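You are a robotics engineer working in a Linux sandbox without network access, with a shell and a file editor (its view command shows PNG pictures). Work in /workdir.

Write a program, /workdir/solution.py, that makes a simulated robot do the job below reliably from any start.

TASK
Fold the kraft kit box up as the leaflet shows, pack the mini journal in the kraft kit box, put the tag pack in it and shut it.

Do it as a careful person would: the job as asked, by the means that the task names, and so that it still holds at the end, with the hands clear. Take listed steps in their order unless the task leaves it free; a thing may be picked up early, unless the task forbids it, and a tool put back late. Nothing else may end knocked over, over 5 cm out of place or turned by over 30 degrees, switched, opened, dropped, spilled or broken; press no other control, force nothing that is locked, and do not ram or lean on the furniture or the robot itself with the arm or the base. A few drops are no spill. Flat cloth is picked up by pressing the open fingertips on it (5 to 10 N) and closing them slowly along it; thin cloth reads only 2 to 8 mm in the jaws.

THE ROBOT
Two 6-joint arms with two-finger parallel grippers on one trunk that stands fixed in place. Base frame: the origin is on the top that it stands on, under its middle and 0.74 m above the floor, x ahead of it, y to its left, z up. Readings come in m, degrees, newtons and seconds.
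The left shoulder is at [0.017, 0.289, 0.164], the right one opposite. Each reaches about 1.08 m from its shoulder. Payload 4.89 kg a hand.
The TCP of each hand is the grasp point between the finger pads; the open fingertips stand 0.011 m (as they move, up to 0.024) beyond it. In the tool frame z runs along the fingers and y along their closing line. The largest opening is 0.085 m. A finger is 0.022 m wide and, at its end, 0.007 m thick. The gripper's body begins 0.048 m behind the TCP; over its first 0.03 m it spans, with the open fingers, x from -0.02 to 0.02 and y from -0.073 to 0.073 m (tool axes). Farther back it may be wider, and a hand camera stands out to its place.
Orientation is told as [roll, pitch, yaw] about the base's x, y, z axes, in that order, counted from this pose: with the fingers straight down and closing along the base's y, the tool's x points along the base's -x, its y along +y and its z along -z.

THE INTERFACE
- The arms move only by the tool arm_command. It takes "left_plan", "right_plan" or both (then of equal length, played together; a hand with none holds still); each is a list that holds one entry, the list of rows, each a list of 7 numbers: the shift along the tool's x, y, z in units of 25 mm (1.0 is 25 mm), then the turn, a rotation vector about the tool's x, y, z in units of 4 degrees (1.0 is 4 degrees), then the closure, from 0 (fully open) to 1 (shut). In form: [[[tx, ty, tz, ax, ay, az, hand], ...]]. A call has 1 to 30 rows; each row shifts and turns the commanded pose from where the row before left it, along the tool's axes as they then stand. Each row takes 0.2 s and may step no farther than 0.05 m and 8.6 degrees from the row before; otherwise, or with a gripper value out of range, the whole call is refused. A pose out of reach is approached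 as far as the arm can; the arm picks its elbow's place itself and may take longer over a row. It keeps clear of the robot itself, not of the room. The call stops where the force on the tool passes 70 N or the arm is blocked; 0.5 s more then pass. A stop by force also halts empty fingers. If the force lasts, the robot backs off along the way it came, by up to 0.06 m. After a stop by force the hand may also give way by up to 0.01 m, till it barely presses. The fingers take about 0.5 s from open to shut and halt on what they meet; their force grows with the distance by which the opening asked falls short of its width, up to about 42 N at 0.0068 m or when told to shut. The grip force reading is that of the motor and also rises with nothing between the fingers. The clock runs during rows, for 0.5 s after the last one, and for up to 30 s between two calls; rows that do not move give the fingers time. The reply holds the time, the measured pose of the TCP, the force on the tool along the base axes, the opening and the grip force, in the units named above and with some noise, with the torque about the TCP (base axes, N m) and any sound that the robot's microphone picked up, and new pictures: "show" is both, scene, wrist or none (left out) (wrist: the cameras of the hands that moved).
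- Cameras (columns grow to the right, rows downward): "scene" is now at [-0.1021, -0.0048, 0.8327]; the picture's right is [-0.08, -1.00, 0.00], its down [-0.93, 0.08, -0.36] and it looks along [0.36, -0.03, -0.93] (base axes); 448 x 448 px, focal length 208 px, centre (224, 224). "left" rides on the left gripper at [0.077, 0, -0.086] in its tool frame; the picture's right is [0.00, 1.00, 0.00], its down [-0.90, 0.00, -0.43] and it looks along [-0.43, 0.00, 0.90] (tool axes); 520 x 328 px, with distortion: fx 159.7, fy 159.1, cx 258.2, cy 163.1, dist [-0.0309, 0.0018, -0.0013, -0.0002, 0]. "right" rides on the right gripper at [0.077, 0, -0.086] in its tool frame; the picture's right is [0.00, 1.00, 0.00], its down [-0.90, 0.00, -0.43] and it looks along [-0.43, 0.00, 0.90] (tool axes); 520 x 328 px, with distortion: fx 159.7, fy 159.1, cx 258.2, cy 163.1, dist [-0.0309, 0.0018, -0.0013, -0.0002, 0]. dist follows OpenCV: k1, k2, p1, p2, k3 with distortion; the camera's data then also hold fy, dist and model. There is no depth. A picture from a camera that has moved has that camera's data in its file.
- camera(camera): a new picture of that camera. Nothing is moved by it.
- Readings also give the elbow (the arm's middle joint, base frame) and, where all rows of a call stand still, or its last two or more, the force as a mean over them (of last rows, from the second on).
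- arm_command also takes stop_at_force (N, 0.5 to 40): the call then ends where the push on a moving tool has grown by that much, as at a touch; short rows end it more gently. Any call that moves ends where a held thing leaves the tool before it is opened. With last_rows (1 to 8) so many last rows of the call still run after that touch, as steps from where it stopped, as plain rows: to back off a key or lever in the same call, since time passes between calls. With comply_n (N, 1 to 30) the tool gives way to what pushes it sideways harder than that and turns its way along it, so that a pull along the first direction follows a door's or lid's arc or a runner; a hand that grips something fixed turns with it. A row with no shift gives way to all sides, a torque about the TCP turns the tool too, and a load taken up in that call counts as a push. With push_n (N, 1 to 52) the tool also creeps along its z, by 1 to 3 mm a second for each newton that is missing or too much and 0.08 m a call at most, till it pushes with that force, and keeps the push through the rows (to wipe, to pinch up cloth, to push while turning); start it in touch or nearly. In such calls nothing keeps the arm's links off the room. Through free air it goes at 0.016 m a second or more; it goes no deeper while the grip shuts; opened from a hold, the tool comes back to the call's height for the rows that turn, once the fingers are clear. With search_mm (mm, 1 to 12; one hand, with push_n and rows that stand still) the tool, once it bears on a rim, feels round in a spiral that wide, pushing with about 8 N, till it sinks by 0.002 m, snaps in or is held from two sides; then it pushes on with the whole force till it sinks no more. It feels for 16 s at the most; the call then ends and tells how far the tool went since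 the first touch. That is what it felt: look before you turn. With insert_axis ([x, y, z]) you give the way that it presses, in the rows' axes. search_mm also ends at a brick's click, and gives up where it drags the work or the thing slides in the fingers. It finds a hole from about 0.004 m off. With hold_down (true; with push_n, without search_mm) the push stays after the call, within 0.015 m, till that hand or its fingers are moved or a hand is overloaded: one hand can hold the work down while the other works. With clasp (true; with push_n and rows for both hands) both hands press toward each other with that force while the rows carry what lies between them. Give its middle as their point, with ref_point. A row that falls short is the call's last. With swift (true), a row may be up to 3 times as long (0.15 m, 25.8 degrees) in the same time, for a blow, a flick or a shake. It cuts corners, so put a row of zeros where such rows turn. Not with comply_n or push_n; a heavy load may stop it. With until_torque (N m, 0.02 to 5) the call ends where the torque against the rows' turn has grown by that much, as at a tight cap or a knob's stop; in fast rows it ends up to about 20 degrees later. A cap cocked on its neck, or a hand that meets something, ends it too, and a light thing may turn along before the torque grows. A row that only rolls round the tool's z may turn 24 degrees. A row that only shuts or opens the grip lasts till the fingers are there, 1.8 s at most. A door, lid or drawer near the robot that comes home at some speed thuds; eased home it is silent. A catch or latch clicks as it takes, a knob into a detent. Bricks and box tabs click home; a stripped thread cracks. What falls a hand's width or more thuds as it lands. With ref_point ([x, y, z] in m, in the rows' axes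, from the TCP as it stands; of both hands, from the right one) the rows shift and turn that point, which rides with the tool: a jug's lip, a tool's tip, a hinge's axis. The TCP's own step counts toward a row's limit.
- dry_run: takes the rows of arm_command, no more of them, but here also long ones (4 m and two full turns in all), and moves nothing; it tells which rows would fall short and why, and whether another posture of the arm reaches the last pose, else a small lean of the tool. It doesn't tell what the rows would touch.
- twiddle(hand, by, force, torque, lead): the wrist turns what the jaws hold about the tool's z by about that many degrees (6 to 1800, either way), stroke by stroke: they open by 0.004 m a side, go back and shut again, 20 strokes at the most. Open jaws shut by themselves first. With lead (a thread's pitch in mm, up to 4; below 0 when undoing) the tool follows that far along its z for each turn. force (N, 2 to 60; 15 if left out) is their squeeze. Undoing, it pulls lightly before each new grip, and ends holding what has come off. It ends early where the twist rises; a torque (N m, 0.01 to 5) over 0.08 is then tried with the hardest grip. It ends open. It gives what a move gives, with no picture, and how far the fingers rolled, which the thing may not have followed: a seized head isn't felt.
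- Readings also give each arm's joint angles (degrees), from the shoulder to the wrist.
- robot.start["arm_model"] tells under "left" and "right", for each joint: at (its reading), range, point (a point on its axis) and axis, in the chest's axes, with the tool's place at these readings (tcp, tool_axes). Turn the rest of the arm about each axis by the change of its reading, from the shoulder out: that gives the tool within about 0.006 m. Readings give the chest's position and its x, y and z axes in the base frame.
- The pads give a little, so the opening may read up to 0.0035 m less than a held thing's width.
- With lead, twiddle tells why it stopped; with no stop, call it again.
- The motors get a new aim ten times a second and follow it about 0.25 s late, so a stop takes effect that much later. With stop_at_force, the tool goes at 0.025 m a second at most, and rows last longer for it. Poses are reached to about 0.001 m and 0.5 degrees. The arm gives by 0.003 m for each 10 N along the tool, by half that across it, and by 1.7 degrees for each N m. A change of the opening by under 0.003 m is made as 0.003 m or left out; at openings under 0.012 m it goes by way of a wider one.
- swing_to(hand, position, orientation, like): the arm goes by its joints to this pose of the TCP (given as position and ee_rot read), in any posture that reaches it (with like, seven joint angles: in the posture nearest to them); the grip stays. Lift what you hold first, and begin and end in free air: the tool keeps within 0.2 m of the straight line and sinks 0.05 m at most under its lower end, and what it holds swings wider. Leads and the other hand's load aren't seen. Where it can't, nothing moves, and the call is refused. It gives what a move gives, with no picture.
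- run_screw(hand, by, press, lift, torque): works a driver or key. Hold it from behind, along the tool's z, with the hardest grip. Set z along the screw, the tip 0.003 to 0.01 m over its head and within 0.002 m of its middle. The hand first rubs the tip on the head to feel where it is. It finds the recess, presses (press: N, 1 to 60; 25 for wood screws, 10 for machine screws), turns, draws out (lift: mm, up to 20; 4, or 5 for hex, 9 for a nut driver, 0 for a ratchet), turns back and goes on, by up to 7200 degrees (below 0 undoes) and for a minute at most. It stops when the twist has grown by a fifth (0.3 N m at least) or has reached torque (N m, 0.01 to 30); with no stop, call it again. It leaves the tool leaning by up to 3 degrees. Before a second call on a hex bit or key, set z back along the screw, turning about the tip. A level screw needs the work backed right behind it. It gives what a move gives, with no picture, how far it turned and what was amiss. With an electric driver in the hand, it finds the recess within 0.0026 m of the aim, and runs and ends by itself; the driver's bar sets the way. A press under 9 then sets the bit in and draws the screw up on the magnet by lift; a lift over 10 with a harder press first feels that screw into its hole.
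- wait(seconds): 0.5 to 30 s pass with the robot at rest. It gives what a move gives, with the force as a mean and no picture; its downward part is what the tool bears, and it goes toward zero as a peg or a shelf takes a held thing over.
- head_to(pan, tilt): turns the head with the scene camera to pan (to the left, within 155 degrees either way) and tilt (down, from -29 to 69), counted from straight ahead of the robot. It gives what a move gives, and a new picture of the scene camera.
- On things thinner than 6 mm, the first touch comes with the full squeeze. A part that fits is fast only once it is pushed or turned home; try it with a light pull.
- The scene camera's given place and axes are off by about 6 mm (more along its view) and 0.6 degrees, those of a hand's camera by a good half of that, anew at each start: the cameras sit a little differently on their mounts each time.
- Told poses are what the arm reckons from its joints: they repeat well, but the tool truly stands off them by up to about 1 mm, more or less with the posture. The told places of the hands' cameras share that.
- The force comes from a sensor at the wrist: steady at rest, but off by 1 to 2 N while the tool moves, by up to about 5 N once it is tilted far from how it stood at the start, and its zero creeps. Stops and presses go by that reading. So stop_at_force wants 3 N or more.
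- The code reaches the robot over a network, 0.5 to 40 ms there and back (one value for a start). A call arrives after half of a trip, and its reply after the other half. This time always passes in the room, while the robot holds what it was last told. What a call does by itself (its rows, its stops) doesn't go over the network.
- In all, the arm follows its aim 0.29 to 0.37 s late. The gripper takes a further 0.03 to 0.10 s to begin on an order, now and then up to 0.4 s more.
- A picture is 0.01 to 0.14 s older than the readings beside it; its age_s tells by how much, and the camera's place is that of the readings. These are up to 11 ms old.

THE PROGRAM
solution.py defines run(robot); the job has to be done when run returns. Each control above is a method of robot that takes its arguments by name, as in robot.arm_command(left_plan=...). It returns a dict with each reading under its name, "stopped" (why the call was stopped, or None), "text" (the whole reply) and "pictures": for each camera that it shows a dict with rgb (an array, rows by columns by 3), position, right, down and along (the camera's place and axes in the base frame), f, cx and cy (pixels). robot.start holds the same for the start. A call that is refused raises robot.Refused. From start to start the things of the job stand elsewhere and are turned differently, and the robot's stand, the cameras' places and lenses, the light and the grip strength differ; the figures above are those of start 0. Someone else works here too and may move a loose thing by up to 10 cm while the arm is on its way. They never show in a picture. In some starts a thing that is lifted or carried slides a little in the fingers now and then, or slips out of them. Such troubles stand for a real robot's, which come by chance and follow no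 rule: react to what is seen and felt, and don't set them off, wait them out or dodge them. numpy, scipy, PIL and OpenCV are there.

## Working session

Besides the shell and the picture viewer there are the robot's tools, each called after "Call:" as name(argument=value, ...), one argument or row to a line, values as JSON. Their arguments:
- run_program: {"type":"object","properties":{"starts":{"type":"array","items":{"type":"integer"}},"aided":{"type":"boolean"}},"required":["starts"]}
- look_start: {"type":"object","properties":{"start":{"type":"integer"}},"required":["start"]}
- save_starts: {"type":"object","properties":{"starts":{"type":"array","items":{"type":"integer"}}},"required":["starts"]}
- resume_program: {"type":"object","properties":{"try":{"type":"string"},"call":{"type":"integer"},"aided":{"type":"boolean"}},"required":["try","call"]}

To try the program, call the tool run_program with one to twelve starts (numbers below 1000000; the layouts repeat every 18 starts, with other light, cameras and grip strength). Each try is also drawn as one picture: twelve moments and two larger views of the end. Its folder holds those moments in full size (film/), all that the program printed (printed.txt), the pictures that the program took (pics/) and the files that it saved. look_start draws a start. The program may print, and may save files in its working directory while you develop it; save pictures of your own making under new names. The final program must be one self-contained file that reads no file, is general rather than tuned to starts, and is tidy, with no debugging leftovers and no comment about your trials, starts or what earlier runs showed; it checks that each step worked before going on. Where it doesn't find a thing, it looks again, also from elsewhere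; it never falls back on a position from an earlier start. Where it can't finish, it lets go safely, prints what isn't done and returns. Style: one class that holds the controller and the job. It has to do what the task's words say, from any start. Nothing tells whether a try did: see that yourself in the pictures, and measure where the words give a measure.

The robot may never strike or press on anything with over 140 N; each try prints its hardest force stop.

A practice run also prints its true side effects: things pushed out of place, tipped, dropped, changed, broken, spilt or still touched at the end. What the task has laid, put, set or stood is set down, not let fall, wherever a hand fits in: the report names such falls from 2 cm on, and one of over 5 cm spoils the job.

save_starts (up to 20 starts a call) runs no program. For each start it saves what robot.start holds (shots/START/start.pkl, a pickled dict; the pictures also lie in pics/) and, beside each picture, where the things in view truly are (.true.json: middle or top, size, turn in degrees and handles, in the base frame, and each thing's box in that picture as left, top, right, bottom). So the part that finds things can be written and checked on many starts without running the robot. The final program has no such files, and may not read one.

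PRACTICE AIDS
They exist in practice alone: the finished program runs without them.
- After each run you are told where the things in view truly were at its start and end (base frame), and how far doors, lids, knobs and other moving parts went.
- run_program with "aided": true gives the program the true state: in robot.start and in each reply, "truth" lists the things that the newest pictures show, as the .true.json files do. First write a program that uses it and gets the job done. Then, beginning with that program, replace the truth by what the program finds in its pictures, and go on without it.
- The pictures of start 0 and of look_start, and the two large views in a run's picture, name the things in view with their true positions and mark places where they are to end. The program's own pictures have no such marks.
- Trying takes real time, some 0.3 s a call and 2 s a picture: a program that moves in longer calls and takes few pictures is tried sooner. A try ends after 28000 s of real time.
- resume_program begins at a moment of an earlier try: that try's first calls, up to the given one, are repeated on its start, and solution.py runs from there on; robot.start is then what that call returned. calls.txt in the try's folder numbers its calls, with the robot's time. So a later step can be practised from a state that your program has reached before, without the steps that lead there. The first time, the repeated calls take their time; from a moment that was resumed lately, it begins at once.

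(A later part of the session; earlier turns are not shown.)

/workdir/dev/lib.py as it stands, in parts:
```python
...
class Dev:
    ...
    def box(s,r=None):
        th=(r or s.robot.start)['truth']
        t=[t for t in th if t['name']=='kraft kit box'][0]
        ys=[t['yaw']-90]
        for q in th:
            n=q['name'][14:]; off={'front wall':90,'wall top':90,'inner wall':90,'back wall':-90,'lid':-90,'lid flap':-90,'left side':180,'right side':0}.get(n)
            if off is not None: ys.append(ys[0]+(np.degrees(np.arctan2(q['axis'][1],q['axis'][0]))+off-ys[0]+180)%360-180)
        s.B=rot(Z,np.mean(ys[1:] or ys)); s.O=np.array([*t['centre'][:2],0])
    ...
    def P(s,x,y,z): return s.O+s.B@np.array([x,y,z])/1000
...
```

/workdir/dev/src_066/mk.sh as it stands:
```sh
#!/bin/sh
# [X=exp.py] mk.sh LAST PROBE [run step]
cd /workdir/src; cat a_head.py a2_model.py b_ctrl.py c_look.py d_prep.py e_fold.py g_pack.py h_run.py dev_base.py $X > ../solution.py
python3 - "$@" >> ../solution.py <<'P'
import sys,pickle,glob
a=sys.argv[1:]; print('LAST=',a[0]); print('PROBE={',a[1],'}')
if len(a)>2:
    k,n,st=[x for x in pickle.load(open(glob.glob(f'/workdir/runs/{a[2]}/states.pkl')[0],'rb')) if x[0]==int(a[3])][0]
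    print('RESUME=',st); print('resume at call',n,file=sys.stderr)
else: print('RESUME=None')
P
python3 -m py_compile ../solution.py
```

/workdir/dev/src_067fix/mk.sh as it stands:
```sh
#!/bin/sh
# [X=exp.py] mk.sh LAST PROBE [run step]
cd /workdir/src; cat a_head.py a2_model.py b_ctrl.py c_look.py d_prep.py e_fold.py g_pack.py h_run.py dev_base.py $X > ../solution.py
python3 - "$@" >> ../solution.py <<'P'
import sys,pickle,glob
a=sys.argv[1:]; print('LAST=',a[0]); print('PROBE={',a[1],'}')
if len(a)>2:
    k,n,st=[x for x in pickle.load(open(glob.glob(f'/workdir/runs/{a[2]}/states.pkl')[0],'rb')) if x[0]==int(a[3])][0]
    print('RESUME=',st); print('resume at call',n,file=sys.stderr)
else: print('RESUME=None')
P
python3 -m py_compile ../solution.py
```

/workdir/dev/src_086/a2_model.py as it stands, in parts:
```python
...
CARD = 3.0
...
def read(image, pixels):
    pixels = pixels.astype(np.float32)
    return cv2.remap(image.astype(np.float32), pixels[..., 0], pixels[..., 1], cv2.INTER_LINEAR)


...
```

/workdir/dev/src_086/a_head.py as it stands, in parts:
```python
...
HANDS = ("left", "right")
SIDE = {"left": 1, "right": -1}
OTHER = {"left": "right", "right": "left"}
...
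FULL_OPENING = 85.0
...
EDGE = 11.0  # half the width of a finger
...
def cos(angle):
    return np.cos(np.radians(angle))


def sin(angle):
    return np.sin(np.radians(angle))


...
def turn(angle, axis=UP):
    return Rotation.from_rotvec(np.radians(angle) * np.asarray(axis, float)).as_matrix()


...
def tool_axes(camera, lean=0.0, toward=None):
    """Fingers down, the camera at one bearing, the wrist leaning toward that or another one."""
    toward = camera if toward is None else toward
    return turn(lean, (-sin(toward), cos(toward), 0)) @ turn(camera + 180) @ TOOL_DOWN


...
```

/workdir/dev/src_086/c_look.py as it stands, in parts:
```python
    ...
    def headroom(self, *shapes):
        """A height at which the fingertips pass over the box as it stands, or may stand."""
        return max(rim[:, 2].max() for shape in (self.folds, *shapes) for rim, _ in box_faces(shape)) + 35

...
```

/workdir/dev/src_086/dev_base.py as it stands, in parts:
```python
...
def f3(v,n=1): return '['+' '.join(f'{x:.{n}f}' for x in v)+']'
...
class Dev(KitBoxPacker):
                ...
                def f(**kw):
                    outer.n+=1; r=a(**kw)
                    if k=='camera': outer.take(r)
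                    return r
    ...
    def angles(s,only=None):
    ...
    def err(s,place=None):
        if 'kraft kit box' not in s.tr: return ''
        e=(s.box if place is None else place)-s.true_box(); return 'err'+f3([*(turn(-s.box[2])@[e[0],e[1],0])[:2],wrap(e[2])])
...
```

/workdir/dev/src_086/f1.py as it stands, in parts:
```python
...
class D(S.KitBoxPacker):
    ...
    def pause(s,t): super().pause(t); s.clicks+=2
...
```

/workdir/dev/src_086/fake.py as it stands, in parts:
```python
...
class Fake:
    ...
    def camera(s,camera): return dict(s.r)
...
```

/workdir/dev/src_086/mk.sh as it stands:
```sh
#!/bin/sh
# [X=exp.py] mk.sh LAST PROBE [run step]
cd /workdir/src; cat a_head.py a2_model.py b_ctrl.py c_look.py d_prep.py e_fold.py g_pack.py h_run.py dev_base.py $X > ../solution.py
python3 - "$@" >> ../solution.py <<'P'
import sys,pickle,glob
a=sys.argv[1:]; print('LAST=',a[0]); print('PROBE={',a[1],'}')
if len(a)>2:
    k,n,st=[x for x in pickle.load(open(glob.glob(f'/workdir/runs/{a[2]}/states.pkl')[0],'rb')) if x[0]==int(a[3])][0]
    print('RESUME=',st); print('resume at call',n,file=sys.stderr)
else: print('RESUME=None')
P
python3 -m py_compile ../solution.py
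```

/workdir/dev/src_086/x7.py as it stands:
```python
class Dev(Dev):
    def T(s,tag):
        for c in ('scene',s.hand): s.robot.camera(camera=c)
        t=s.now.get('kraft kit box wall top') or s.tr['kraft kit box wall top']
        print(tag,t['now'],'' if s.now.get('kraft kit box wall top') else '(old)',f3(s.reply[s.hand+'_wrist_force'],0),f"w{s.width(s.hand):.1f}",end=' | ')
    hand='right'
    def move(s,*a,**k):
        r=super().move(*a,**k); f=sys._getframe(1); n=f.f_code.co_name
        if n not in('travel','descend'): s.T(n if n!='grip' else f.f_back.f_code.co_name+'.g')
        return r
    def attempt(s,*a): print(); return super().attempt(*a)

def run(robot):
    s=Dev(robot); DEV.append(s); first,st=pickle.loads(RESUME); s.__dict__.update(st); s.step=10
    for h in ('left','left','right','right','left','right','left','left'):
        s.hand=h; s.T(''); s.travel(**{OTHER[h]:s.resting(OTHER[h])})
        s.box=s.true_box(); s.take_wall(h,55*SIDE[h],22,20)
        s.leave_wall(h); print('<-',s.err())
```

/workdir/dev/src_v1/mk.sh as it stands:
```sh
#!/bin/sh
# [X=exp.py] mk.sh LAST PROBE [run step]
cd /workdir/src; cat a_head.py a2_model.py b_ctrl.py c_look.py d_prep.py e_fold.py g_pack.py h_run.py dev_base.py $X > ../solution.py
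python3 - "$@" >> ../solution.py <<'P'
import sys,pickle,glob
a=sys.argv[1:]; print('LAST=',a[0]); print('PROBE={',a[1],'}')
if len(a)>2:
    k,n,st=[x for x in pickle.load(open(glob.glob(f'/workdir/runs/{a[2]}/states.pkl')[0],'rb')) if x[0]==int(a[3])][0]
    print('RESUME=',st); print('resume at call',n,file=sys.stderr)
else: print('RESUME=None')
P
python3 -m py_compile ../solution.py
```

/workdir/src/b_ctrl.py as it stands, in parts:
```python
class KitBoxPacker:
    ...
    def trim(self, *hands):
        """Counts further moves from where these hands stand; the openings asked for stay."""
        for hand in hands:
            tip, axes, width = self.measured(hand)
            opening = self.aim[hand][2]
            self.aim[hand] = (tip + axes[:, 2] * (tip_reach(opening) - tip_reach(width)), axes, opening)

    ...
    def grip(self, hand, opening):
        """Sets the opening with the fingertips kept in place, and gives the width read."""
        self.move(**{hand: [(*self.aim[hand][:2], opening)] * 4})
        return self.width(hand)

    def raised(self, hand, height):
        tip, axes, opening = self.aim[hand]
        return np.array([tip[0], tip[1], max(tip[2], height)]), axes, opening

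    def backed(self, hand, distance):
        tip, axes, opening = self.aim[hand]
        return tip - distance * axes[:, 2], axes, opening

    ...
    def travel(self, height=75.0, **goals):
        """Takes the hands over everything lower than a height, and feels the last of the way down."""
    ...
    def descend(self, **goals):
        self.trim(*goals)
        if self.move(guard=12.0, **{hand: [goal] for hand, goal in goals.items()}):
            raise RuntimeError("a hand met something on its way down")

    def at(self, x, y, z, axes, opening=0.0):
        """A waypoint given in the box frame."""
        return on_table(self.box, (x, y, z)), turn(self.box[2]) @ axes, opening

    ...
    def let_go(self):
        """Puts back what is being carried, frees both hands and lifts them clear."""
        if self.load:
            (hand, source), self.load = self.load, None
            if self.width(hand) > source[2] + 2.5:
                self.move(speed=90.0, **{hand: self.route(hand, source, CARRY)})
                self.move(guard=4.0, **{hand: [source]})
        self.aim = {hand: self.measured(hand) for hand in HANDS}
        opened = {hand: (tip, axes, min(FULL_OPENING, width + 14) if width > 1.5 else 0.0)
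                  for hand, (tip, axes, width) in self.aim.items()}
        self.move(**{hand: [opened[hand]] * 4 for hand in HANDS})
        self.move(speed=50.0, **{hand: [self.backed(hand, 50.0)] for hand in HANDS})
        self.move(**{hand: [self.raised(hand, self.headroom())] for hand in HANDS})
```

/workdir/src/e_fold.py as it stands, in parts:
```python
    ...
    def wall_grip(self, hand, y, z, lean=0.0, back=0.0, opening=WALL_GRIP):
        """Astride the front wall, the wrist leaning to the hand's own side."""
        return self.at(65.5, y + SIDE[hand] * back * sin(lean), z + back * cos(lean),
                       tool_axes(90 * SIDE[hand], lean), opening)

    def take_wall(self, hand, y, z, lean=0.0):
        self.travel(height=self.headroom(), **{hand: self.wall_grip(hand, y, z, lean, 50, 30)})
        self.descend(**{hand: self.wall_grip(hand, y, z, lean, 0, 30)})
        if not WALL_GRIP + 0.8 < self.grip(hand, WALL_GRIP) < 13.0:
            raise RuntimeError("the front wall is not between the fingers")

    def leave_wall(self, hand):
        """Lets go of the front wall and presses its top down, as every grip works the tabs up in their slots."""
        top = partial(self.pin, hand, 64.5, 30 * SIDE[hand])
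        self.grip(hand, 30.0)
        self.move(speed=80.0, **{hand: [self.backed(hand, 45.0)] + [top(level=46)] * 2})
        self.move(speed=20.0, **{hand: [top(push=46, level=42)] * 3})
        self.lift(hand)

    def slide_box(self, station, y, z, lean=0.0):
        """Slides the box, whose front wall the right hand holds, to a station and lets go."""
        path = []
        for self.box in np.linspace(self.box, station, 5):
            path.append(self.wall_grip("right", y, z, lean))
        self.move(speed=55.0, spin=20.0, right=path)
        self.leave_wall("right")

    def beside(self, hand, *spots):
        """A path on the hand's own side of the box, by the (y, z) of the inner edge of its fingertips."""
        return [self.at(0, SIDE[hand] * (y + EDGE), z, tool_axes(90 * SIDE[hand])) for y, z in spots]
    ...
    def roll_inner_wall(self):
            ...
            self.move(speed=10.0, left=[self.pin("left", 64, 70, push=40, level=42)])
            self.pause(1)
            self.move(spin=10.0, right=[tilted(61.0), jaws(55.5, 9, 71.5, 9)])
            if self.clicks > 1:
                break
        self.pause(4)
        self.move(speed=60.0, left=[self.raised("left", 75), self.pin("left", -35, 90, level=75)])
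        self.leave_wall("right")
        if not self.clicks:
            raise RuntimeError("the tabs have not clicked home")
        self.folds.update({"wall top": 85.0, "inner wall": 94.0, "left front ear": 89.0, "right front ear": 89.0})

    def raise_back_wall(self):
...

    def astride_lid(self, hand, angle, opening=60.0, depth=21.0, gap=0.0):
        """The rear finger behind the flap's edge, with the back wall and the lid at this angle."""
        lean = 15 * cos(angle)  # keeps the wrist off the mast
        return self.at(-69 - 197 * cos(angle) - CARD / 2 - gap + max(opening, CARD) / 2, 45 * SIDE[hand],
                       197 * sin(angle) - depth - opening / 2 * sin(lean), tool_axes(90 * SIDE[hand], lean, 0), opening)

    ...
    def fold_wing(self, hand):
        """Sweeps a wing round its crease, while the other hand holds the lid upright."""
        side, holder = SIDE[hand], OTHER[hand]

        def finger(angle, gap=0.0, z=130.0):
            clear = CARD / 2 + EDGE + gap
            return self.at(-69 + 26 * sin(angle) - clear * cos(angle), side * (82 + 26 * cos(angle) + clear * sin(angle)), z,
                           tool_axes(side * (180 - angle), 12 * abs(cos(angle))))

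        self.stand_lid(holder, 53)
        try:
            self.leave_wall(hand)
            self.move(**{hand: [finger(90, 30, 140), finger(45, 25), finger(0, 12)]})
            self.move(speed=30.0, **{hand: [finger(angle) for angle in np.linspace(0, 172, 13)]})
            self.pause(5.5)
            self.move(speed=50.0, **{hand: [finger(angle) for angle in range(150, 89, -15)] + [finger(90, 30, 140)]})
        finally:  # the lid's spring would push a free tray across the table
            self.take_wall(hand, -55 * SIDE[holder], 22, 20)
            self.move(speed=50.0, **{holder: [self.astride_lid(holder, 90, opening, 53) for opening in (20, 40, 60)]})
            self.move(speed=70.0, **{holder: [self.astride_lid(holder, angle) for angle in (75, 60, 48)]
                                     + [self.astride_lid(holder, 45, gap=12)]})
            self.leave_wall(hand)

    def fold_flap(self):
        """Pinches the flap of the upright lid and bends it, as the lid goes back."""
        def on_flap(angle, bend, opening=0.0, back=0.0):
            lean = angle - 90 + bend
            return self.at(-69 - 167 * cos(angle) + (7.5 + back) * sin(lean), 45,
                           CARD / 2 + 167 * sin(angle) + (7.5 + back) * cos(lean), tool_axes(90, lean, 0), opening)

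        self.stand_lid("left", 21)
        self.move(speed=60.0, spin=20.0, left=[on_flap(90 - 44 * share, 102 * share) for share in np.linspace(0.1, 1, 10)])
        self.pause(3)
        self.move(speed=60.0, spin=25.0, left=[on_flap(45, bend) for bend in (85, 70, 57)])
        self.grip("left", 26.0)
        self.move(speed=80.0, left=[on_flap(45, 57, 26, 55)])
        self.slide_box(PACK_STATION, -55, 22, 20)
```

View /workdir/runs/090_start386/film.png

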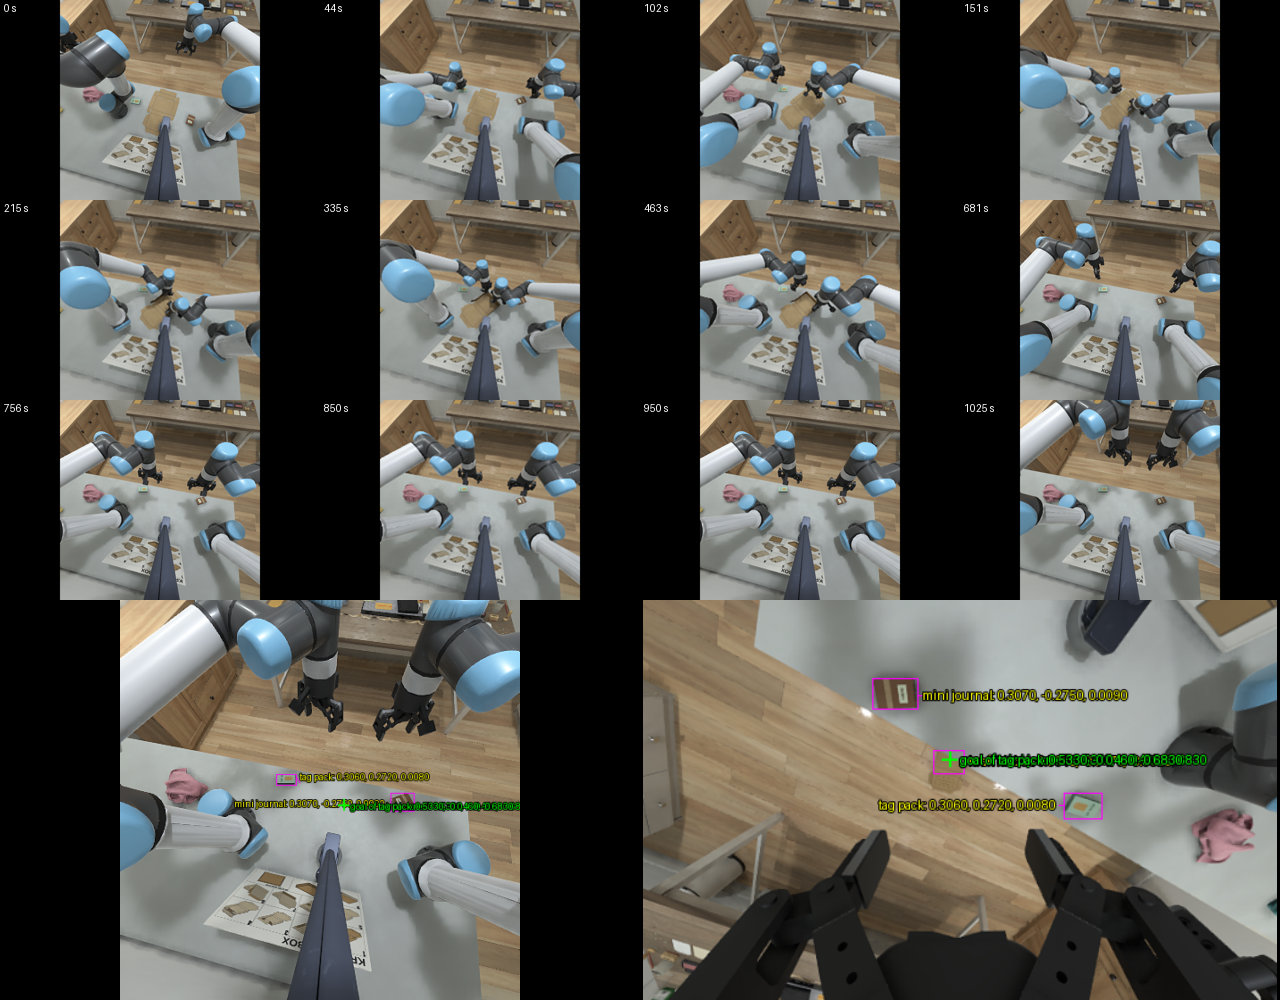

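```bash
cd /workdir/src; cat x7.py; cat > x8.py <<'E'
ONCE=True
E
X=x8.py sh mk.sh 12 "'fold_wing':'BLW','leave_wall':'BLW','stand_lid':'BLW','take_wall.travel':'BLW','take_wall.descend':'BLW','take_wall.grip':'BLW'" 090_start386 11; for r in 378 387 388 390 393; do sed -n '/\[11\]/,/\[13\]/p' ../runs/090_start$r/moves.txt | grep -A4 "fold_wing.*\(140\.[0-9]\|139\.[0-9]\|141\.[0-9]\)\]" | cut -c1-130 | grep "take_wall.\(desc\|grip\)"; done
```

```text
class Dev(Dev):
    def T(s,tag):
        for c in ('scene','right','left'): s.robot.camera(camera=c)
        g=lambda n:s.tr['kraft kit box'+n]
        w=turn(-s.box[2])@(np.array(g(' right lid wing')['centre'])*1000-[*s.box[:2],0])
        print(tag,s.angles('TBLW'),'tilt',g('').get('tilt'),'wing',f3(w,0),f"w{s.width('right'):.1f}",f3(s.reply['right_wrist_force'],0))
    def move(s,*a,**k):
        r=super().move(*a,**k); f=sys._getframe(1); n=f.f_code.co_name
        if n in('raise_back_wall','lift'): s.T(n)
        return r
ONCE=True
take_wall.descend 520s |R [64.4 -55.4 21.3] e[-1.1 -0.4 -0.7] w30.0
take_wall.grip 521s |R [65.1 -55.2 21.1] F[2 -2 1] w10.0
take_wall.descend 590s |L [66.2 55.6 21.7] w30.0
take_wall.grip 592s |L [66.7 55.3 21.5] e[1.2 0.3 -0.5] F[1 2 -1] w10.0
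take_wall.descend 513s |R [65.0 -55.2 22.1] w30.0
take_wall.grip 515s |R [66.2 -55.1 21.7] F[2 -2 1] w9.6
take_wall.descend 586s |L [65.0 54.0 21.6] e[-0.5 -1.0 -0.4] w30.0
take_wall.grip 588s |L [65.1 54.4 21.1] F[2 0 0] w9.6
take_wall.descend 514s |R [65.9 -54.6 21.7] w30.0
take_wall.grip 516s |R [65.6 -54.8 21.2] F[2 -0 1] w9.6
take_wall.descend 585s |L [65.5 55.2 21.9] w30.0
take_wall.grip 587s |L [66.3 55.0 21.7] w9.6
take_wall.descend 531s |R [64.3 -55.2 21.6] e[-1.2 -0.2 -0.4] F[1 1 -1] w29.9
take_wall.grip 533s |R [64.9 -55.0 21.4] F[4 1 0] w9.9
take_wall.descend 603s |L [64.7 55.4 22.1] w29.9
take_wall.grip 604s |L [65.0 55.5 22.4] F[3 1 0] w9.7
take_wall.descend 527s |R [64.8 -55.4 21.9] w30.0
take_wall.grip 529s |R [65.3 -55.3 21.4] F[3 0 1] w9.9
take_wall.descend 599s |L [65.8 54.7 21.3] w30.0
take_wall.grip 600s |L [66.1 54.7 21.5] w9.9resume at call 286
```

Call:
resume_program(
  try="090_start386",
  call=286,
  aided=true,
)

```text
start 386: the program ran to its end; ended at 713 s after 66 calls; force stops 0; side effects: none; picture: runs/091_start386/film.png
truly, at the start (base frame, m): kraft kit box middle [0.197, 0.049, 0.002], turned 83.0 degrees; mini journal middle [0.11, -0.199, 0.009], turned 78.0 degrees; kraft kit box inside top [0.195, 0.049, 0.003], turned 83.0 degrees; tag pack middle [0.175, 0.305, 0.008], turned -179.0 degrees; pink t-shirt middle [0.162, 0.725, 0.023], its own corners (two of the hem, then the upper outer ends) [[0.107, 0.773, 0.035], [0.258, 0.775, 0.002], [0.176, 0.629, 0.001], [0.088, 0.756, 0.027]], the middle of its top edge [0.096, 0.77, 0.002], 25% lying open; kraft kit box inner wall middle [0.33, 0.032, 0.002], turned to 0.0 degrees (shut 90.0, open 0.0); kraft kit box wall top middle [0.308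, 0.035, 0.002], turned to -0.0 degrees (shut 90.0, open 0.0); kraft kit box front wall middle [0.285, 0.038, 0.002], turned to -0.0 degrees (shut 90.0, open 0.0); kraft kit box left front ear middle [0.272, -0.068, 0.002], turned to 0.0 degrees (shut 90.0, open 0.0); kraft kit box right front ear middle [0.3, 0.142, 0.002], turned to 0.0 degrees (shut 90.0, open 0.0)
truly, at the end (base frame, m): kraft kit box middle [0.544, -0.097, -0.678], turned 127.0 degrees; mini journal middle [0.307, -0.275, 0.009], turned 32.0 degrees; kraft kit box inside top [0.546, -0.095, -0.678], turned 127.0 degrees; tag pack middle [0.306, 0.272, 0.008], turned -167.0 degrees
truly, parts that move: kraft kit box inner wall turns from 90 (shut) to 0 (open) degrees: 0 at the start, -0.1 to 108.8 on the way, 85.3 at the end; kraft kit box wall top turns from 90 (shut) to 0 (open) degrees: -0 at the start, -0.1 to 98.5 on the way, 93.6 at the end; kraft kit box front wall turns from 90 (shut) to 0 (open) degrees: -0 at the start, -0 to 90.8 on the way, 89.2 at the end; kraft kit box left front ear turns from 90 (shut) to 0 (open) degrees: 0 at the start, -49.8 to 147.2 on the way, 89.5 at the end; kraft kit box right front ear turns from 90 (shut) to 0 (open) degrees: 0 at the start, -48.1 to 147.2 on the way, 89.5 at the end; kraft kit box right side turns from 90 (shut) to 0 (open) degrees: 0 at the start, 0 to 151.3 on the way, 89.5 at the end; kraft kit box left side turns from 90 (shut) to 0 (open) degrees: 0 at the start, 0 to 151.8 on the way, 89.5 at the end; kraft kit box right back ear turns from 90 (shut) to 0 (open) degrees: 0 at the start, -48.1 to 150.2 on the way, 88.8 at the end
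```

```bash
cd /workdir; cut -c1-260 runs/091_start386/moves.txt | head -30; ls runs/091_start386/pics | head -80
```

```text
## [11] call 0 fold the lid's right wing in
take_wall.travel 588s |R [65.8 -71.7 69.8] w30.0 -> B43 L-0 W+2 W--0 err[-1.4 0.1 0.1]
take_wall.descend 591s |R [66.1 -55.1 21.7] w30.0 -> B43 L-0 W+2 W--0 err[-1.4 0.1 0.1]
take_wall.grip 593s |R [66.3 -55.1 21.8] w10.0 -> B43 L-0 W+1 W--0 err[-0.5 0.7 0.1]
stand_lid.travel 596s |L [-202.4 45.8 110.8] w60.3
stand_lid 600s |L [-40.3 45.9 144.3] w60.3 -> B86 L7 W+1 W--0 err[-0.5 0.7 0.1]
stand_lid 601s |L [-69.0 45.8 143.5] w3.0 -> B88 L3 W+1 W--0 err[-0.5 0.7 0.1]
leave_wall.grip 603s |R [66.6 -55.5 22.3] e[1.1 -0.5 0.3] w30.0
leave_wall 605s |R [64.7 -30.0 54.4] -> B84 L5 W+1 W--0 err[-4.1 0.8 0.1]
leave_wall 607s |R [64.7 -29.9 42.0] e[0.2 0.1 11.0] F[-6 -3 30] -> B84 L5 W+1 W--0 err[-4.6 1.7 0.1]
lift 609s |R [65.2 -30.6 84.9]
fold_wing 614s |R [-94.2 -107.7 130.5] -> B83 L6 W+1 W--1 err[-4.6 1.7 0.1]
fold_wing 623s |R [-54.2 -57.7 130.0] e[-1.2 0.3 0.0] F[-2 -2 0] -> B79 L10 W+1 W-36 err[-8.0 -60.1 -12.0]
fold_wing 633s |R [-42.3 -124.1 140.2] -> B81 L8 W+1 W-24 err[-7.7 -47.1 0.1]
take_wall.travel 636s |R [65.4 -71.7 70.4] e[-0.1 0.4 1.4] w30.0 -> B81 L8 W+1 W-24 err[-7.7 -47.1 0.1]
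take_wall.descend 639s |R [65.5 -55.0 21.2] w30.0 -> B81 L8 W+1 W-24 err[-6.9 -46.5 0.1]
take_wall.grip 640s |R [65.4 -54.8 21.4] w8.1 -> B81 L8 W+1 W-24 err[-6.9 -46.5 0.1]
let_go 642s |L [-68.8 45.5 143.9] w17.0 |R [65.4 -54.8 21.5] w21.8
let_go 644s |L [-68.7 45.5 194.1] w16.6 |R [66.2 -71.9 68.3] w21.8
##  !! let_go 645s |L [-68.7 45.5 193.9] w16.6 |R [65.4 -72.8 173.8] w21.8 heard: thud
look_at_box.travel 647s |L [0.3 105.7 170.1] |R [0.1 -105.4 169.8]
overviews.travel 655s |L [-172.2 150.0 280.7] |R [-16.2 -105.8 279.7]
overviews.travel 684s |L [-178.0 275.5 260.7] |R [92.0 -169.2 260.1]
overviews.travel 712s |L [-73.9 162.7 330.1] |R [39.2 -24.7 330.2]
##  look W-0 B44 moved [0 0 0] err[-215.8 -97.6 -68.3] S+90 S-90 E+90 E-90 F89 T94 I85 e+89 e-89 B81 L8 W-24
## FAIL RuntimeError('the box is not to be seen')
329_right.json
329_right.png
331_scene.json
331_scene.png
332_right.json
332_right.png
334_scene.json
334_scene.png
335_right.json
335_right.png
337_scene.json
337_scene.png
338_right.json
338_right.png
341_scene.json
341_scene.png
342_left.json
342_left.png
344_scene.json
344_scene.png
345_left.json
345_left.png
348_scene.json
348_scene.png
349_right.json
349_right.png
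351_scene.json
351_scene.png
352_right.json
352_right.png
355_scene.json
355_scene.png
356_right.json
356_right.png
359_scene.json
359_scene.png
360_right.json
360_right.png
363_scene.json
363_scene.png
364_right.json
364_right.png
366_scene.json
366_scene.png
367_right.json
367_right.png
369_scene.json
369_scene.png
370_right.json
370_right.png
372_scene.json
372_scene.png
373_right.json
373_right.png
379_left.json
379_left.png
380_right.json
380_right.png
383_left.json
383_left.png
384_right.json
384_right.png
385_scene.json
385_scene.png
388_left.json
388_left.png
389_right.json
389_right.png
390_scene.json
390_scene.png
393_left.json
393_left.png
394_right.json
394_right.png
395_scene.json
395_scene.png
```

```bash
cd /workdir; python3 - <<'E'
from PIL import Image
p='runs/091_start386/pics/'
ims=[Image.open(p+n+'.png').convert('RGB') for n in ('356_right','360_right','364_right','367_right')]
sc=[Image.open(p+n+'.png').convert('RGB').crop((150,150,350,330)).resize((400,360),Image.LANCZOS) for n in ('355_scene','359_scene','363_scene','366_scene')]
W=Image.new('RGB',(1600,360+2*492))
for i,s in enumerate(sc): W.paste(s,(400*i,0))
for i,m in enumerate(ims): W.paste(m.resize((780,492),Image.LANCZOS),(800*(i%2),360+492*(i//2)))
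W.save('z.png')
E
python3 - <<'E'
import json,glob
for n in ('356_right','360_right','364_right'):
    import os
    print([f for f in os.listdir('/workdir/runs/091_start386/pics') if f.startswith(n[:3])])
E
grep -n "grasp_force" -r runs/091_start386/*.txt | head -3; sed -n 1,40p runs/091_start386/calls.txt | cut -c1-200 | tail -5
```

```text
['356_right.png', '356_right.json']
['360_right.png', '360_right.json']
['364_right.png', '364_right.json']
36 80.0 s camera
37 84.4 s arm_command
38 85.4 s wait
39 85.4 s camera
40 87.3 s arm_command
```

View /workdir/z.png

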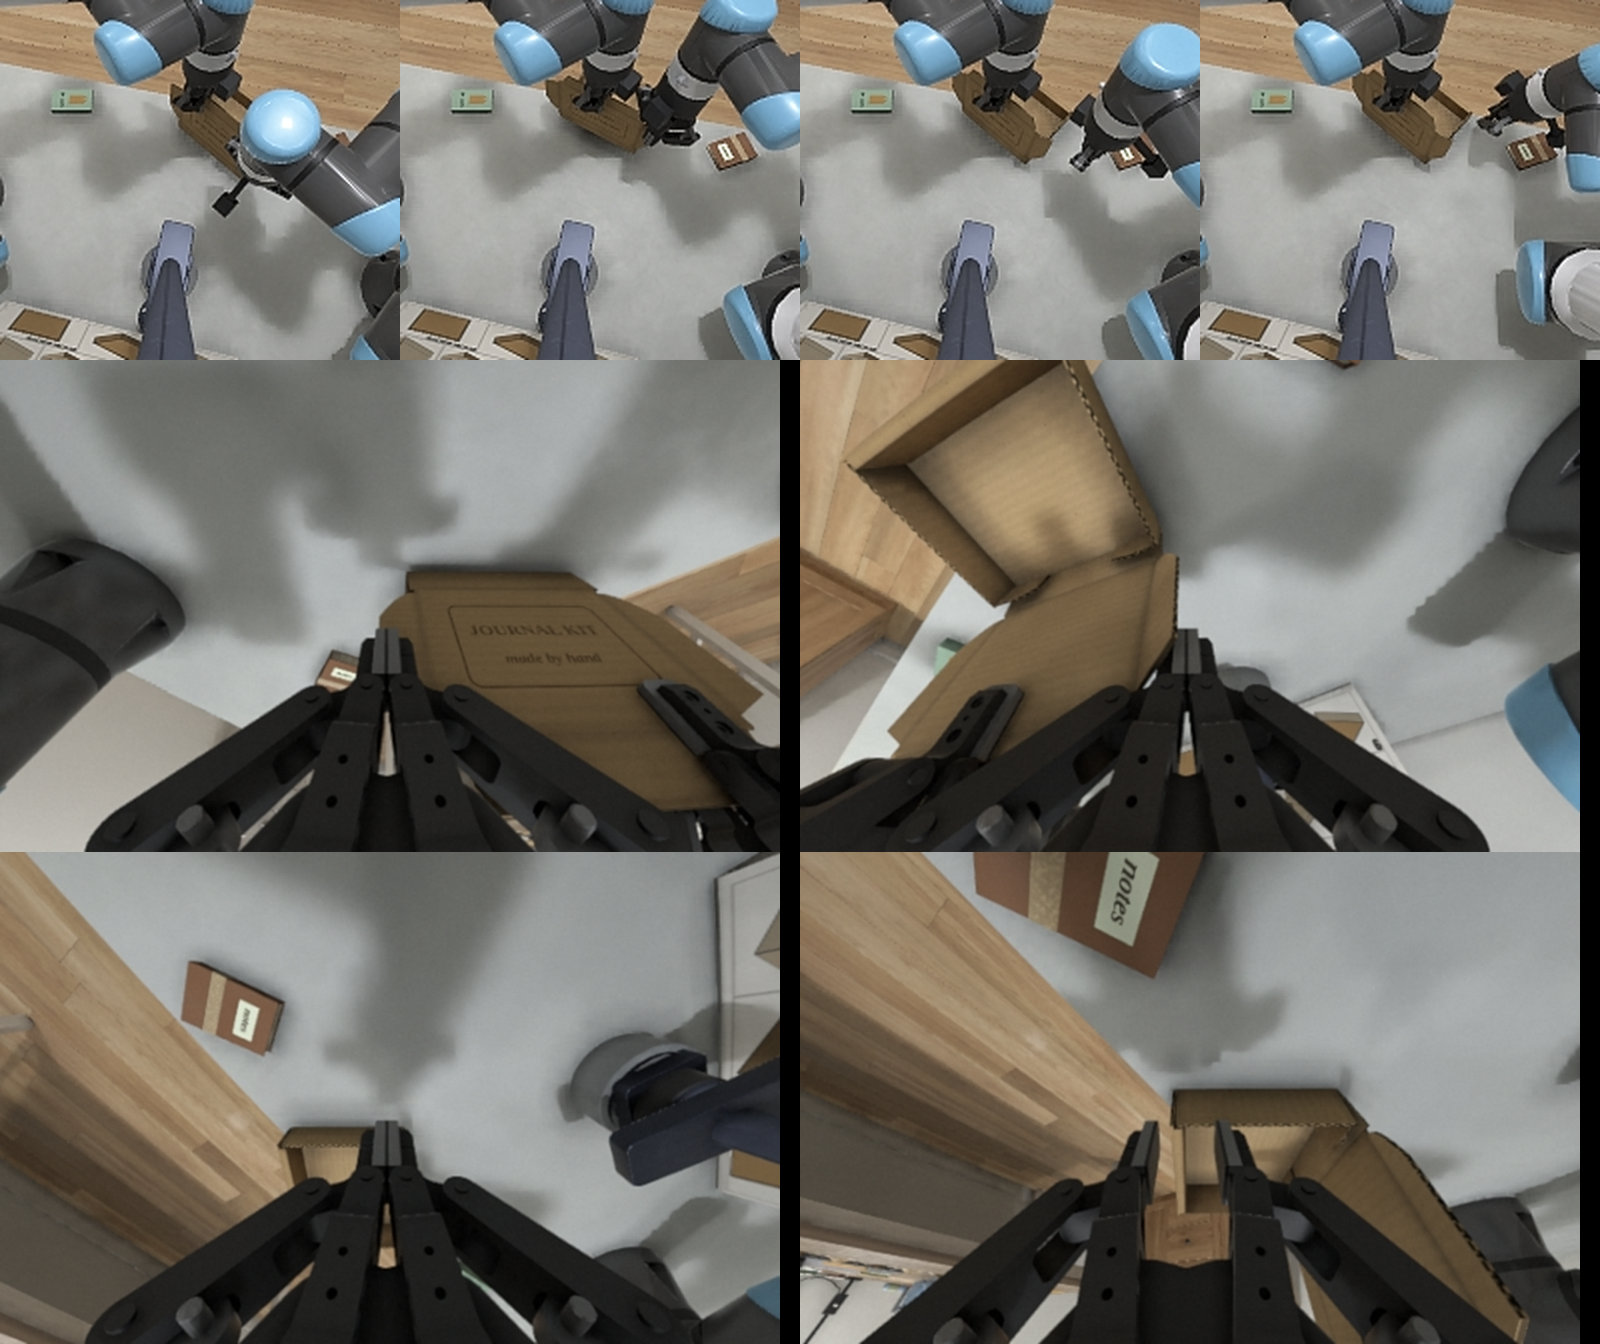

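```bash
cd /workdir; for r in 090_start378 090_start386 090_start387 090_start388 090_start390 090_start393 086_start361 086_start363 086_start218; do echo $r; grep "^fold_wing.*\(-5[0-9]\.[0-9] -\?[56][0-9]\.[0-9] 1[23]\)" runs/$r/moves.txt | cut -c1-140; done
cp -r src dev/src_090
python3 - <<'E'
import re
p='/workdir/src/d_prep.py'; 
import glob
def sub(old,new):
    hits=[f for f in ['a_head','a2_model','b_ctrl','c_look','d_prep','e_fold','g_pack','h_run'] if old in open(f'/workdir/src/{f}.py').read()]
    assert len(hits)==1,(old,hits)
    f=f'/workdir/src/{hits[0]}.py'; s=open(f).read(); assert s.count(old)==1; open(f,'w').write(s.replace(old,new))
sub('''    def take_wall(self, hand, y, z, lean=0.0):
        self.travel(height=self.headroom(), **{hand: self.wall_grip(hand, y, z, lean, 50, 30)})
        self.descend(**{hand: self.wall_grip(hand, y, z, lean, 0, 30)})
''','''    def take_wall(self, hand, y, z, lean=0.0, opening=30.0):
        self.travel(height=self.headroom(), **{hand: self.wall_grip(hand, y, z, lean, 50, opening)})
        self.descend(**{hand: self.wall_grip(hand, y, z, lean, 0, opening)})
''')
sub('''        finally:  # the lid's spring would push a free tray across the table
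            self.take_wall(hand, -55 * SIDE[holder], 22, 20)
''','''        finally:  # the lid's spring would push a free tray across the table; the lid may have slid in the pinch
            self.take_wall(hand, 5 * side, 22, 20, opening=60.0)
''')
sub('''        self.leave_wall("right")
        if not self.clicks:
            raise RuntimeError("the tabs have not clicked home")
''','''        if not self.clicks:
            raise RuntimeError("the tabs have not clicked home")
        self.leave_wall("right")
''')
sub('''        opened = {hand: (tip, axes, min(FULL_OPENING, width + 14) if width > 1.5 else 0.0)
                  for hand, (tip, axes, width) in self.aim.items()}
        self.move(**{hand: [opened[hand]] * 4 for hand in HANDS})
        self.move(speed=50.0, **{hand: [self.backed(hand, 50.0)] for hand in HANDS})
        self.move(**{hand: [self.raised(hand, self.headroom())] for hand in HANDS})
''','''        for hand in sorted(HANDS, key=lambda hand: -self.aim[hand][0][2]):  # the lower one may hold the box down
            width = self.aim[hand][2]
            self.grip(hand, min(FULL_OPENING, width + 14) if width > 1.5 else 0.0)
            self.move(speed=50.0, **{hand: [self.backed(hand, 65.0)]})
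        self.move(**{hand: [self.raised(hand, self.headroom())] for hand in HANDS})
''')
E
cd src; cat > x8.py <<'E'
ONCE=False
class Dev(Dev):
    def T(s,tag):
        for c in ('scene','right','left'): s.robot.camera(camera=c)
        r=s.reply; B=turn(-s.box[2])
        print(tag,s.angles('BLW'),s.err(),'z%.1f'%(s.tr['kraft kit box']['centre'][2]*1000),'L',f3(B@r['left_wrist_force'],0),'R',f3(B@r['right_wrist_force'],0),'g',r['left_grasp_force'],r['right_grasp_force'],'w%.1f %.1f'%(s.width('left'),s.width('right')))
    def move(s,*a,**k):
        f=sys._getframe(1); n=f.f_code.co_name
        if n=='fold_wing' and k.get('speed')==30.0 and s.step==11:
            h=next(h for h in HANDS if h in k); P=k[h]; s.T('before')
            for i in range(0,13,2): super().move(speed=30.0,**{h:P[i:i+2]}); s.T(f'sweep{i}')
            return False
        return super().move(*a,**k)
E
X=x8.py sh mk.sh 12 "" 090_start386 11
```

```text
090_start378
fold_wing 504s |R [-51.6 -58.2 129.5] e[1.4 -0.2 -0.5] F[3 -2 0]
fold_wing 574s |L [-51.7 57.8 130.4] e[1.3 -0.2 0.4] F[2 1 -2]
090_start386
fold_wing 623s |lF[-1 10 3] |R [-51.9 -60.9 129.6] e[1.2 -2.9 -0.4] F[3 -10 -1]
090_start387
fold_wing 497s |R [-52.1 -58.8 129.6] e[0.9 -0.8 -0.4] F[1 -3 -0]
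fold_wing 570s |L [-51.8 58.9 130.3] e[1.2 0.9 0.3] F[3 3 -0]
090_start388
fold_wing 498s |R [-52.3 -58.3 129.8] F[3 -2 -1]
fold_wing 569s |L [-52.2 58.6 131.3] e[0.8 0.6 1.3] F[2 2 -2]
090_start390
fold_wing 515s |R [-52.0 -58.8 129.8] e[1.1 -0.9 -0.2] F[3 -3 -1]
fold_wing 587s |L [-51.8 58.9 130.8] e[1.2 0.9 0.8] F[3 0 -2]
090_start393
fold_wing 511s |R [-51.4 -58.6 129.7] e[1.6 -0.6 -0.3] F[4 -1 -1]
fold_wing 583s |L [-52.4 57.7 130.5] F[2 2 -1]
086_start361
fold_wing 666s |R [-51.8 -58.2 130.5] e[1.2 -0.2 0.5] F[1 -2 -0]
fold_wing 738s |L [-50.9 59.0 130.5] e[2.1 1.0 0.5] F[3 3 -2]
086_start363
fold_wing 517s |R [-51.6 -58.8 129.7] e[1.4 -0.8 -0.3] F[3 -3 -0]
fold_wing 590s |L [-51.1 58.2 130.8] e[1.9 0.3 0.8] F[2 0 -0]
086_start218
fold_wing 489s |R [-52.2 -58.9 130.0] F[3 -2 -0]
fold_wing 560s |L [-51.4 58.6 130.6] e[1.6 0.6 0.6] F[1 3 0]resume at call 286
```

Call:
resume_program(
  try="090_start386",
  call=286,
  aided=true,
)

```text
start 386: the program ran to its end; ended at 839 s after 160 calls; force stops 0; side effects: none; picture: runs/092_start386/film.png
truly, at the start (base frame, m): kraft kit box middle [0.197, 0.049, 0.002], turned 83.0 degrees; mini journal middle [0.11, -0.199, 0.009], turned 78.0 degrees; kraft kit box inside top [0.195, 0.049, 0.003], turned 83.0 degrees; tag pack middle [0.175, 0.305, 0.008], turned -179.0 degrees; pink t-shirt middle [0.162, 0.725, 0.023], its own corners (two of the hem, then the upper outer ends) [[0.107, 0.773, 0.035], [0.258, 0.775, 0.002], [0.176, 0.629, 0.001], [0.088, 0.756, 0.027]], the middle of its top edge [0.096, 0.77, 0.002], 25% lying open; kraft kit box inner wall middle [0.33, 0.032, 0.002], turned to 0.0 degrees (shut 90.0, open 0.0); kraft kit box wall top middle [0.308, 0.035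, 0.002], turned to -0.0 degrees (shut 90.0, open 0.0); kraft kit box front wall middle [0.285, 0.038, 0.002], turned to -0.0 degrees (shut 90.0, open 0.0); kraft kit box left front ear middle [0.272, -0.068, 0.002], turned to 0.0 degrees (shut 90.0, open 0.0); kraft kit box right front ear middle [0.3, 0.142, 0.002], turned to 0.0 degrees (shut 90.0, open 0.0)
truly, at the end (base frame, m): kraft kit box middle [0.308, -0.07, 0.002], turned 58.0 degrees; mini journal middle [0.307, -0.275, 0.009], turned 32.0 degrees; kraft kit box inside top [0.307, -0.07, 0.003], turned 58.0 degrees; tag pack middle [0.306, 0.272, 0.008], turned -167.0 degrees; kraft kit box left side middle [0.263, -0.144, 0.021], turned to 89.7 degrees (shut 90.0, open 0.0); kraft kit box right side middle [0.353, 0.003, 0.021], turned to 89.7 degrees (shut 90.0, open 0.0); kraft kit box right lid wing middle [0.232, 0.071, 0.082], turned to 95.2 degrees (shut 90.0, open 0.0); kraft kit box left lid wing middle [0.148, -0.066, 0.082], turned to 97.7 degrees (shut 90.0, open 0.0); kraft kit box right back ear middle [0.285, 0.019, 0.021], turned to 87.1 degrees (shut 90.0, open 0.0); kraft kit box left back ear middle [0.217, -0.09, 0.021], turned to 86.6 degrees (shut 90.0, open 0.0); kraft kit box wall top middle [0.364, -0.105, 0.04], turned to 93.6 degrees (shut 90.0, open 0.0); kraft kit box inner wall middle [0.361, -0.103, 0.021], turned to 85.3 degrees (shut 90.0, open 0.0); kraft kit box front wall middle [0.367, -0.107, 0.021], turned to 89.2 degrees (shut 90.0, open 0.0); kraft kit box lid middle [0.183, 0.006, 0.07], turned to -0.4 degrees (shut 90.0, open 0.0); kraft kit box back wall middle [0.237, -0.027, 0.015], turned to 41.7 degrees (shut 90.0, open 0.0); kraft kit box lid flap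 middle [0.133, 0.037, 0.122], turned to 0.5 degrees (shut 90.0, open 0.0)
truly, parts that move: kraft kit box inner wall turns from 90 (shut) to 0 (open) degrees: 0 at the start, 0 to 88 on the way, 85.3 at the end; kraft kit box wall top turns from 90 (shut) to 0 (open) degrees: -0 at the start, -0 to 94.8 on the way, 93.6 at the end; kraft kit box front wall turns from 90 (shut) to 0 (open) degrees: -0 at the start, -0 to 90.7 on the way, 89.2 at the end; kraft kit box left front ear turns from 90 (shut) to 0 (open) degrees: 0 at the start, 0 to 89.5 on the way, 89.5 at the end; kraft kit box right front ear turns from 90 (shut) to 0 (open) degrees: 0 at the start, 0 to 0 on the way, 0 at the end; kraft kit box left side turns from 90 (shut) to 0 (open) degrees: 89.4 at the start, 89.4 to 89.7 on the way, 89.7 at the end; kraft kit box right side turns from 90 (shut) to 0 (open) degrees: 89.4 at the start, 89.4 to 89.7 on the way, 89.7 at the end; kraft kit box left back ear turns from 90 (shut) to 0 (open) degrees: 86.6 at the start, 86.6 to 89.4 on the way, 86.6 at the end
before B83 L6 W+1 W--0 err[-5.0 0.3 0.1] z3.0 L [0 -0 0] R [2 -0 0] g 15.3 16.2 w3.0 0.0
sweep0 B82 L6 W+1 W-5 err[-7.5 -1.3 -1.4] z3.0 L [2 0 0] R [-1 -1 0] g 15.1 15.6 w3.3 0.0
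sweep2 B82 L7 W+1 W-8 err[-11.4 -8.3 -5.8] z3.0 L [3 2 0] R [-2 -2 0] g 17.0 16.1 w5.2 0.0
sweep4 B82 L7 W+1 W-30 err[-11.4 -14.2 -7.8] z3.0 L [0 10 0] R [1 -10 -1] g 18.1 15.9 w5.6 0.0
sweep6 B82 L7 W+1 W-20 err[-16.0 -24.0 -15.6] z2.0 L [3 6 -0] R [-2 -7 0] g 19.3 15.8 w8.9 0.0
sweep8 B82 L7 W+1 W-17 err[-14.9 -31.5 -18.7] z2.0 L [-1 17 -0] R [3 -17 0] g 20.1 16.0 w10.0 0.0
sweep10 B80 L9 W+1 W-46 err[-13.2 -45.7 -16.9] z2.0 L [-8 25 0] R [10 -27 4] g 19.3 15.9 w11.1 0.0
sweep12 B77 L8 W+1 W-70 err[-20.7 -52.6 -12.0] z4.0 L [-5 21 2] R [6 -21 0] g 18.7 15.4 w9.6 0.0
Trying to fold the lid's right wing in: the right wing stays at 40 degrees.
before B81 L8 W+1 W-39 err[-8.1 0.2 0.0] z3.0 L [0 -0 -0] R [1 -0 1] g 15.6 15.6 w3.0 0.0
sweep0 B81 L8 W+1 W-39 err[-8.1 0.2 0.0] z3.0 L [0 -0 -0] R [0 -0 1] g 15.7 16.1 w3.0 0.0
sweep2 B81 L8 W+1 W-40 err[-8.1 0.2 -0.3] z2.0 L [0 -0 -0] R [0 0 0] g 15.2 15.6 w3.0 0.0
sweep4 B82 L7 W+1 W-67 err[-8.4 -1.1 -0.8] z2.0 L [1 3 -1] R [-0 -4 1] g 15.1 15.1 w3.3 0.0
sweep6 B82 L8 W+1 W-95 err[-7.9 -2.0 -0.8] z2.0 L [-0 4 -0] R [1 -4 1] g 14.8 15.7 w3.3 0.0
sweep8 B81 L7 W+1 W-126 err[-7.6 -0.6 0.0] z3.0 L [-1 4 0] R [2 -4 0] g 15.2 9.8 w3.0 0.0
sweep10 B81 L8 W+1 W-152 err[-5.8 0.4 0.5] z2.0 L [-2 3 0] R [3 -2 0] g 15.3 15.3 w3.3 0.0
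sweep12 B81 L8 W+1 W-165 err[-5.5 1.8 1.3] z2.0 L [-2 2 0] R [4 -2 -0] g 15.0 15.3 w3.3 0.0
```

```bash
cd /workdir; cat > src/sub.py <<'E'
FILES=['a_head','a2_model','b_ctrl','c_look','d_prep','e_fold','g_pack','h_run']
def sub(old,new):
    hits=[f for f in FILES if old in open(f'/workdir/src/{f}.py').read()]
    assert len(hits)==1,(old,hits)
    f=f'/workdir/src/{hits[0]}.py'; s=open(f).read(); assert s.count(old)==1; open(f,'w').write(s.replace(old,new))
E
cd src; python3 - <<'E'
from sub import sub
s=open('e_fold.py').read()
a=s.index('    def astride_lid'); b=s.index('    def fold_flap')
new='''    def astride_lid(self, hand, slant, angle, opening=60.0, depth=21.0, gap=0.0):
        """The rear finger behind the flap's edge, with the back wall and the lid at this angle.

        With a slant the fingers reach in from the hand's own side toward the middle of the lid.
        """
        lean = 15 * cos(angle)  # keeps the wrist off the mast
        return self.at(-69 - 197 * cos(angle) - CARD / 2 - gap + max(opening, CARD) / 2, (45 - 80 * sin(slant)) * SIDE[hand],
                       197 * sin(angle) - depth - opening / 2 * sin(lean),
                       turn(-slant * SIDE[hand], (1, 0, 0)) @ tool_axes(90 * SIDE[hand], lean, 0), opening)

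    def stand_lid(self, hand, slant, depth):
        """Pushes the lid upright and pinches it this far from the top; the other hand holds the front wall."""
        astride, start = partial(self.astride_lid, hand, slant), self.folds["back wall"]
        self.take_wall(OTHER[hand], -55 * SIDE[hand], 22, 20)
        self.travel(height=self.headroom(), **{hand: astride(start, gap=20)})
        self.move(speed=70.0, **{hand: [astride(angle, depth=np.interp(angle, (72, 90), (21, depth)))
                                        for angle in np.linspace(start, 90, 8)]})
        self.move(speed=50.0, **{hand: [astride(90, opening, depth) for opening in (40, 20, 0, 0, 0)]})
        if not 1.5 < self.width(hand) < 5.0:
            raise RuntimeError("the lid is not between the fingers")

    def fold_wing(self, hand):
        """Sweeps a wing round its crease, while the other hand holds the lid upright."""
        side, holder, slant, depth = SIDE[hand], OTHER[hand], 30.0, 46.0
        astride = partial(self.astride_lid, holder, slant)

        def finger(angle, gap=0.0, z=130.0):
            clear = CARD / 2 + EDGE + gap
            return self.at(-69 + 26 * sin(angle) - clear * cos(angle), side * (82 + 26 * cos(angle) + clear * sin(angle)), z,
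                           tool_axes(side * (180 - angle), 12 * abs(cos(angle))))

        self.stand_lid(holder, slant, depth)
        try:
            self.leave_wall(hand)
            self.move(**{hand: [finger(90, 30, 140), finger(45, 25), finger(0, 12)]})
            self.trim(hand)
            if self.move(guard=13.0, **{hand: [finger(angle) for angle in np.linspace(0, 172, 13)]}):
                raise RuntimeError("the wing does not give")
            self.pause(5.5)
            self.move(speed=50.0, **{hand: [finger(angle) for angle in range(150, 89, -15)] + [finger(90, 30, 140)]})
        finally:  # the lid's spring would push a free tray across the table; the lid may have slid in the pinch
            self.take_wall(hand, 5 * side, 22, 20, opening=60.0)
            self.move(speed=50.0, **{holder: [astride(90, opening, depth) for opening in (20, 40, 60)]})
            self.move(speed=70.0, **{holder: [astride(angle) for angle in (75, 60, 48)] + [astride(45, gap=12)]})
            self.leave_wall(hand)

'''
open('e_fold.py','w').write(s[:a]+new+s[b:])
sub('self.stand_lid("left", 21)','self.stand_lid("left", 0.0, 21.0)')
E
cat > x8.py <<'E'
ONCE=False
class Dev(Dev):
    def T(s,tag):
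        for c in ('scene','right','left'): s.robot.camera(camera=c)
        r=s.reply; B=turn(-s.box[2])
        print(tag,s.angles('BLWP'),s.err(),'L',f3(B@r['left_wrist_force'],0),'R',f3(B@r['right_wrist_force'],0),'w%.1f %.1f'%(s.width('left'),s.width('right')))
    def move(s,*a,**k):
        f=sys._getframe(1); n=f.f_code.co_name
        if n=='fold_wing' and k.get('guard'):
            h=next(h for h in HANDS if h in k); P=k[h]; s.T('before')
            for i in range(0,13,2):
                if super().move(guard=13.0,**{h:P[i:i+2]}): return True
                s.T(f'sweep{i}')
            return False
        return super().move(*a,**k)
E
sh mk.sh 18 ""; timeout 500 python3 f1.py 18 0 2>&1 | tail -12; X=x8.py sh mk.sh 12 "" 090_start386 11
```

```text
0
   nudge [210.  20. -35.]
   park.drag foot=3(r)
   shut mast=14(rw1)
  t=864resume at call 286
```

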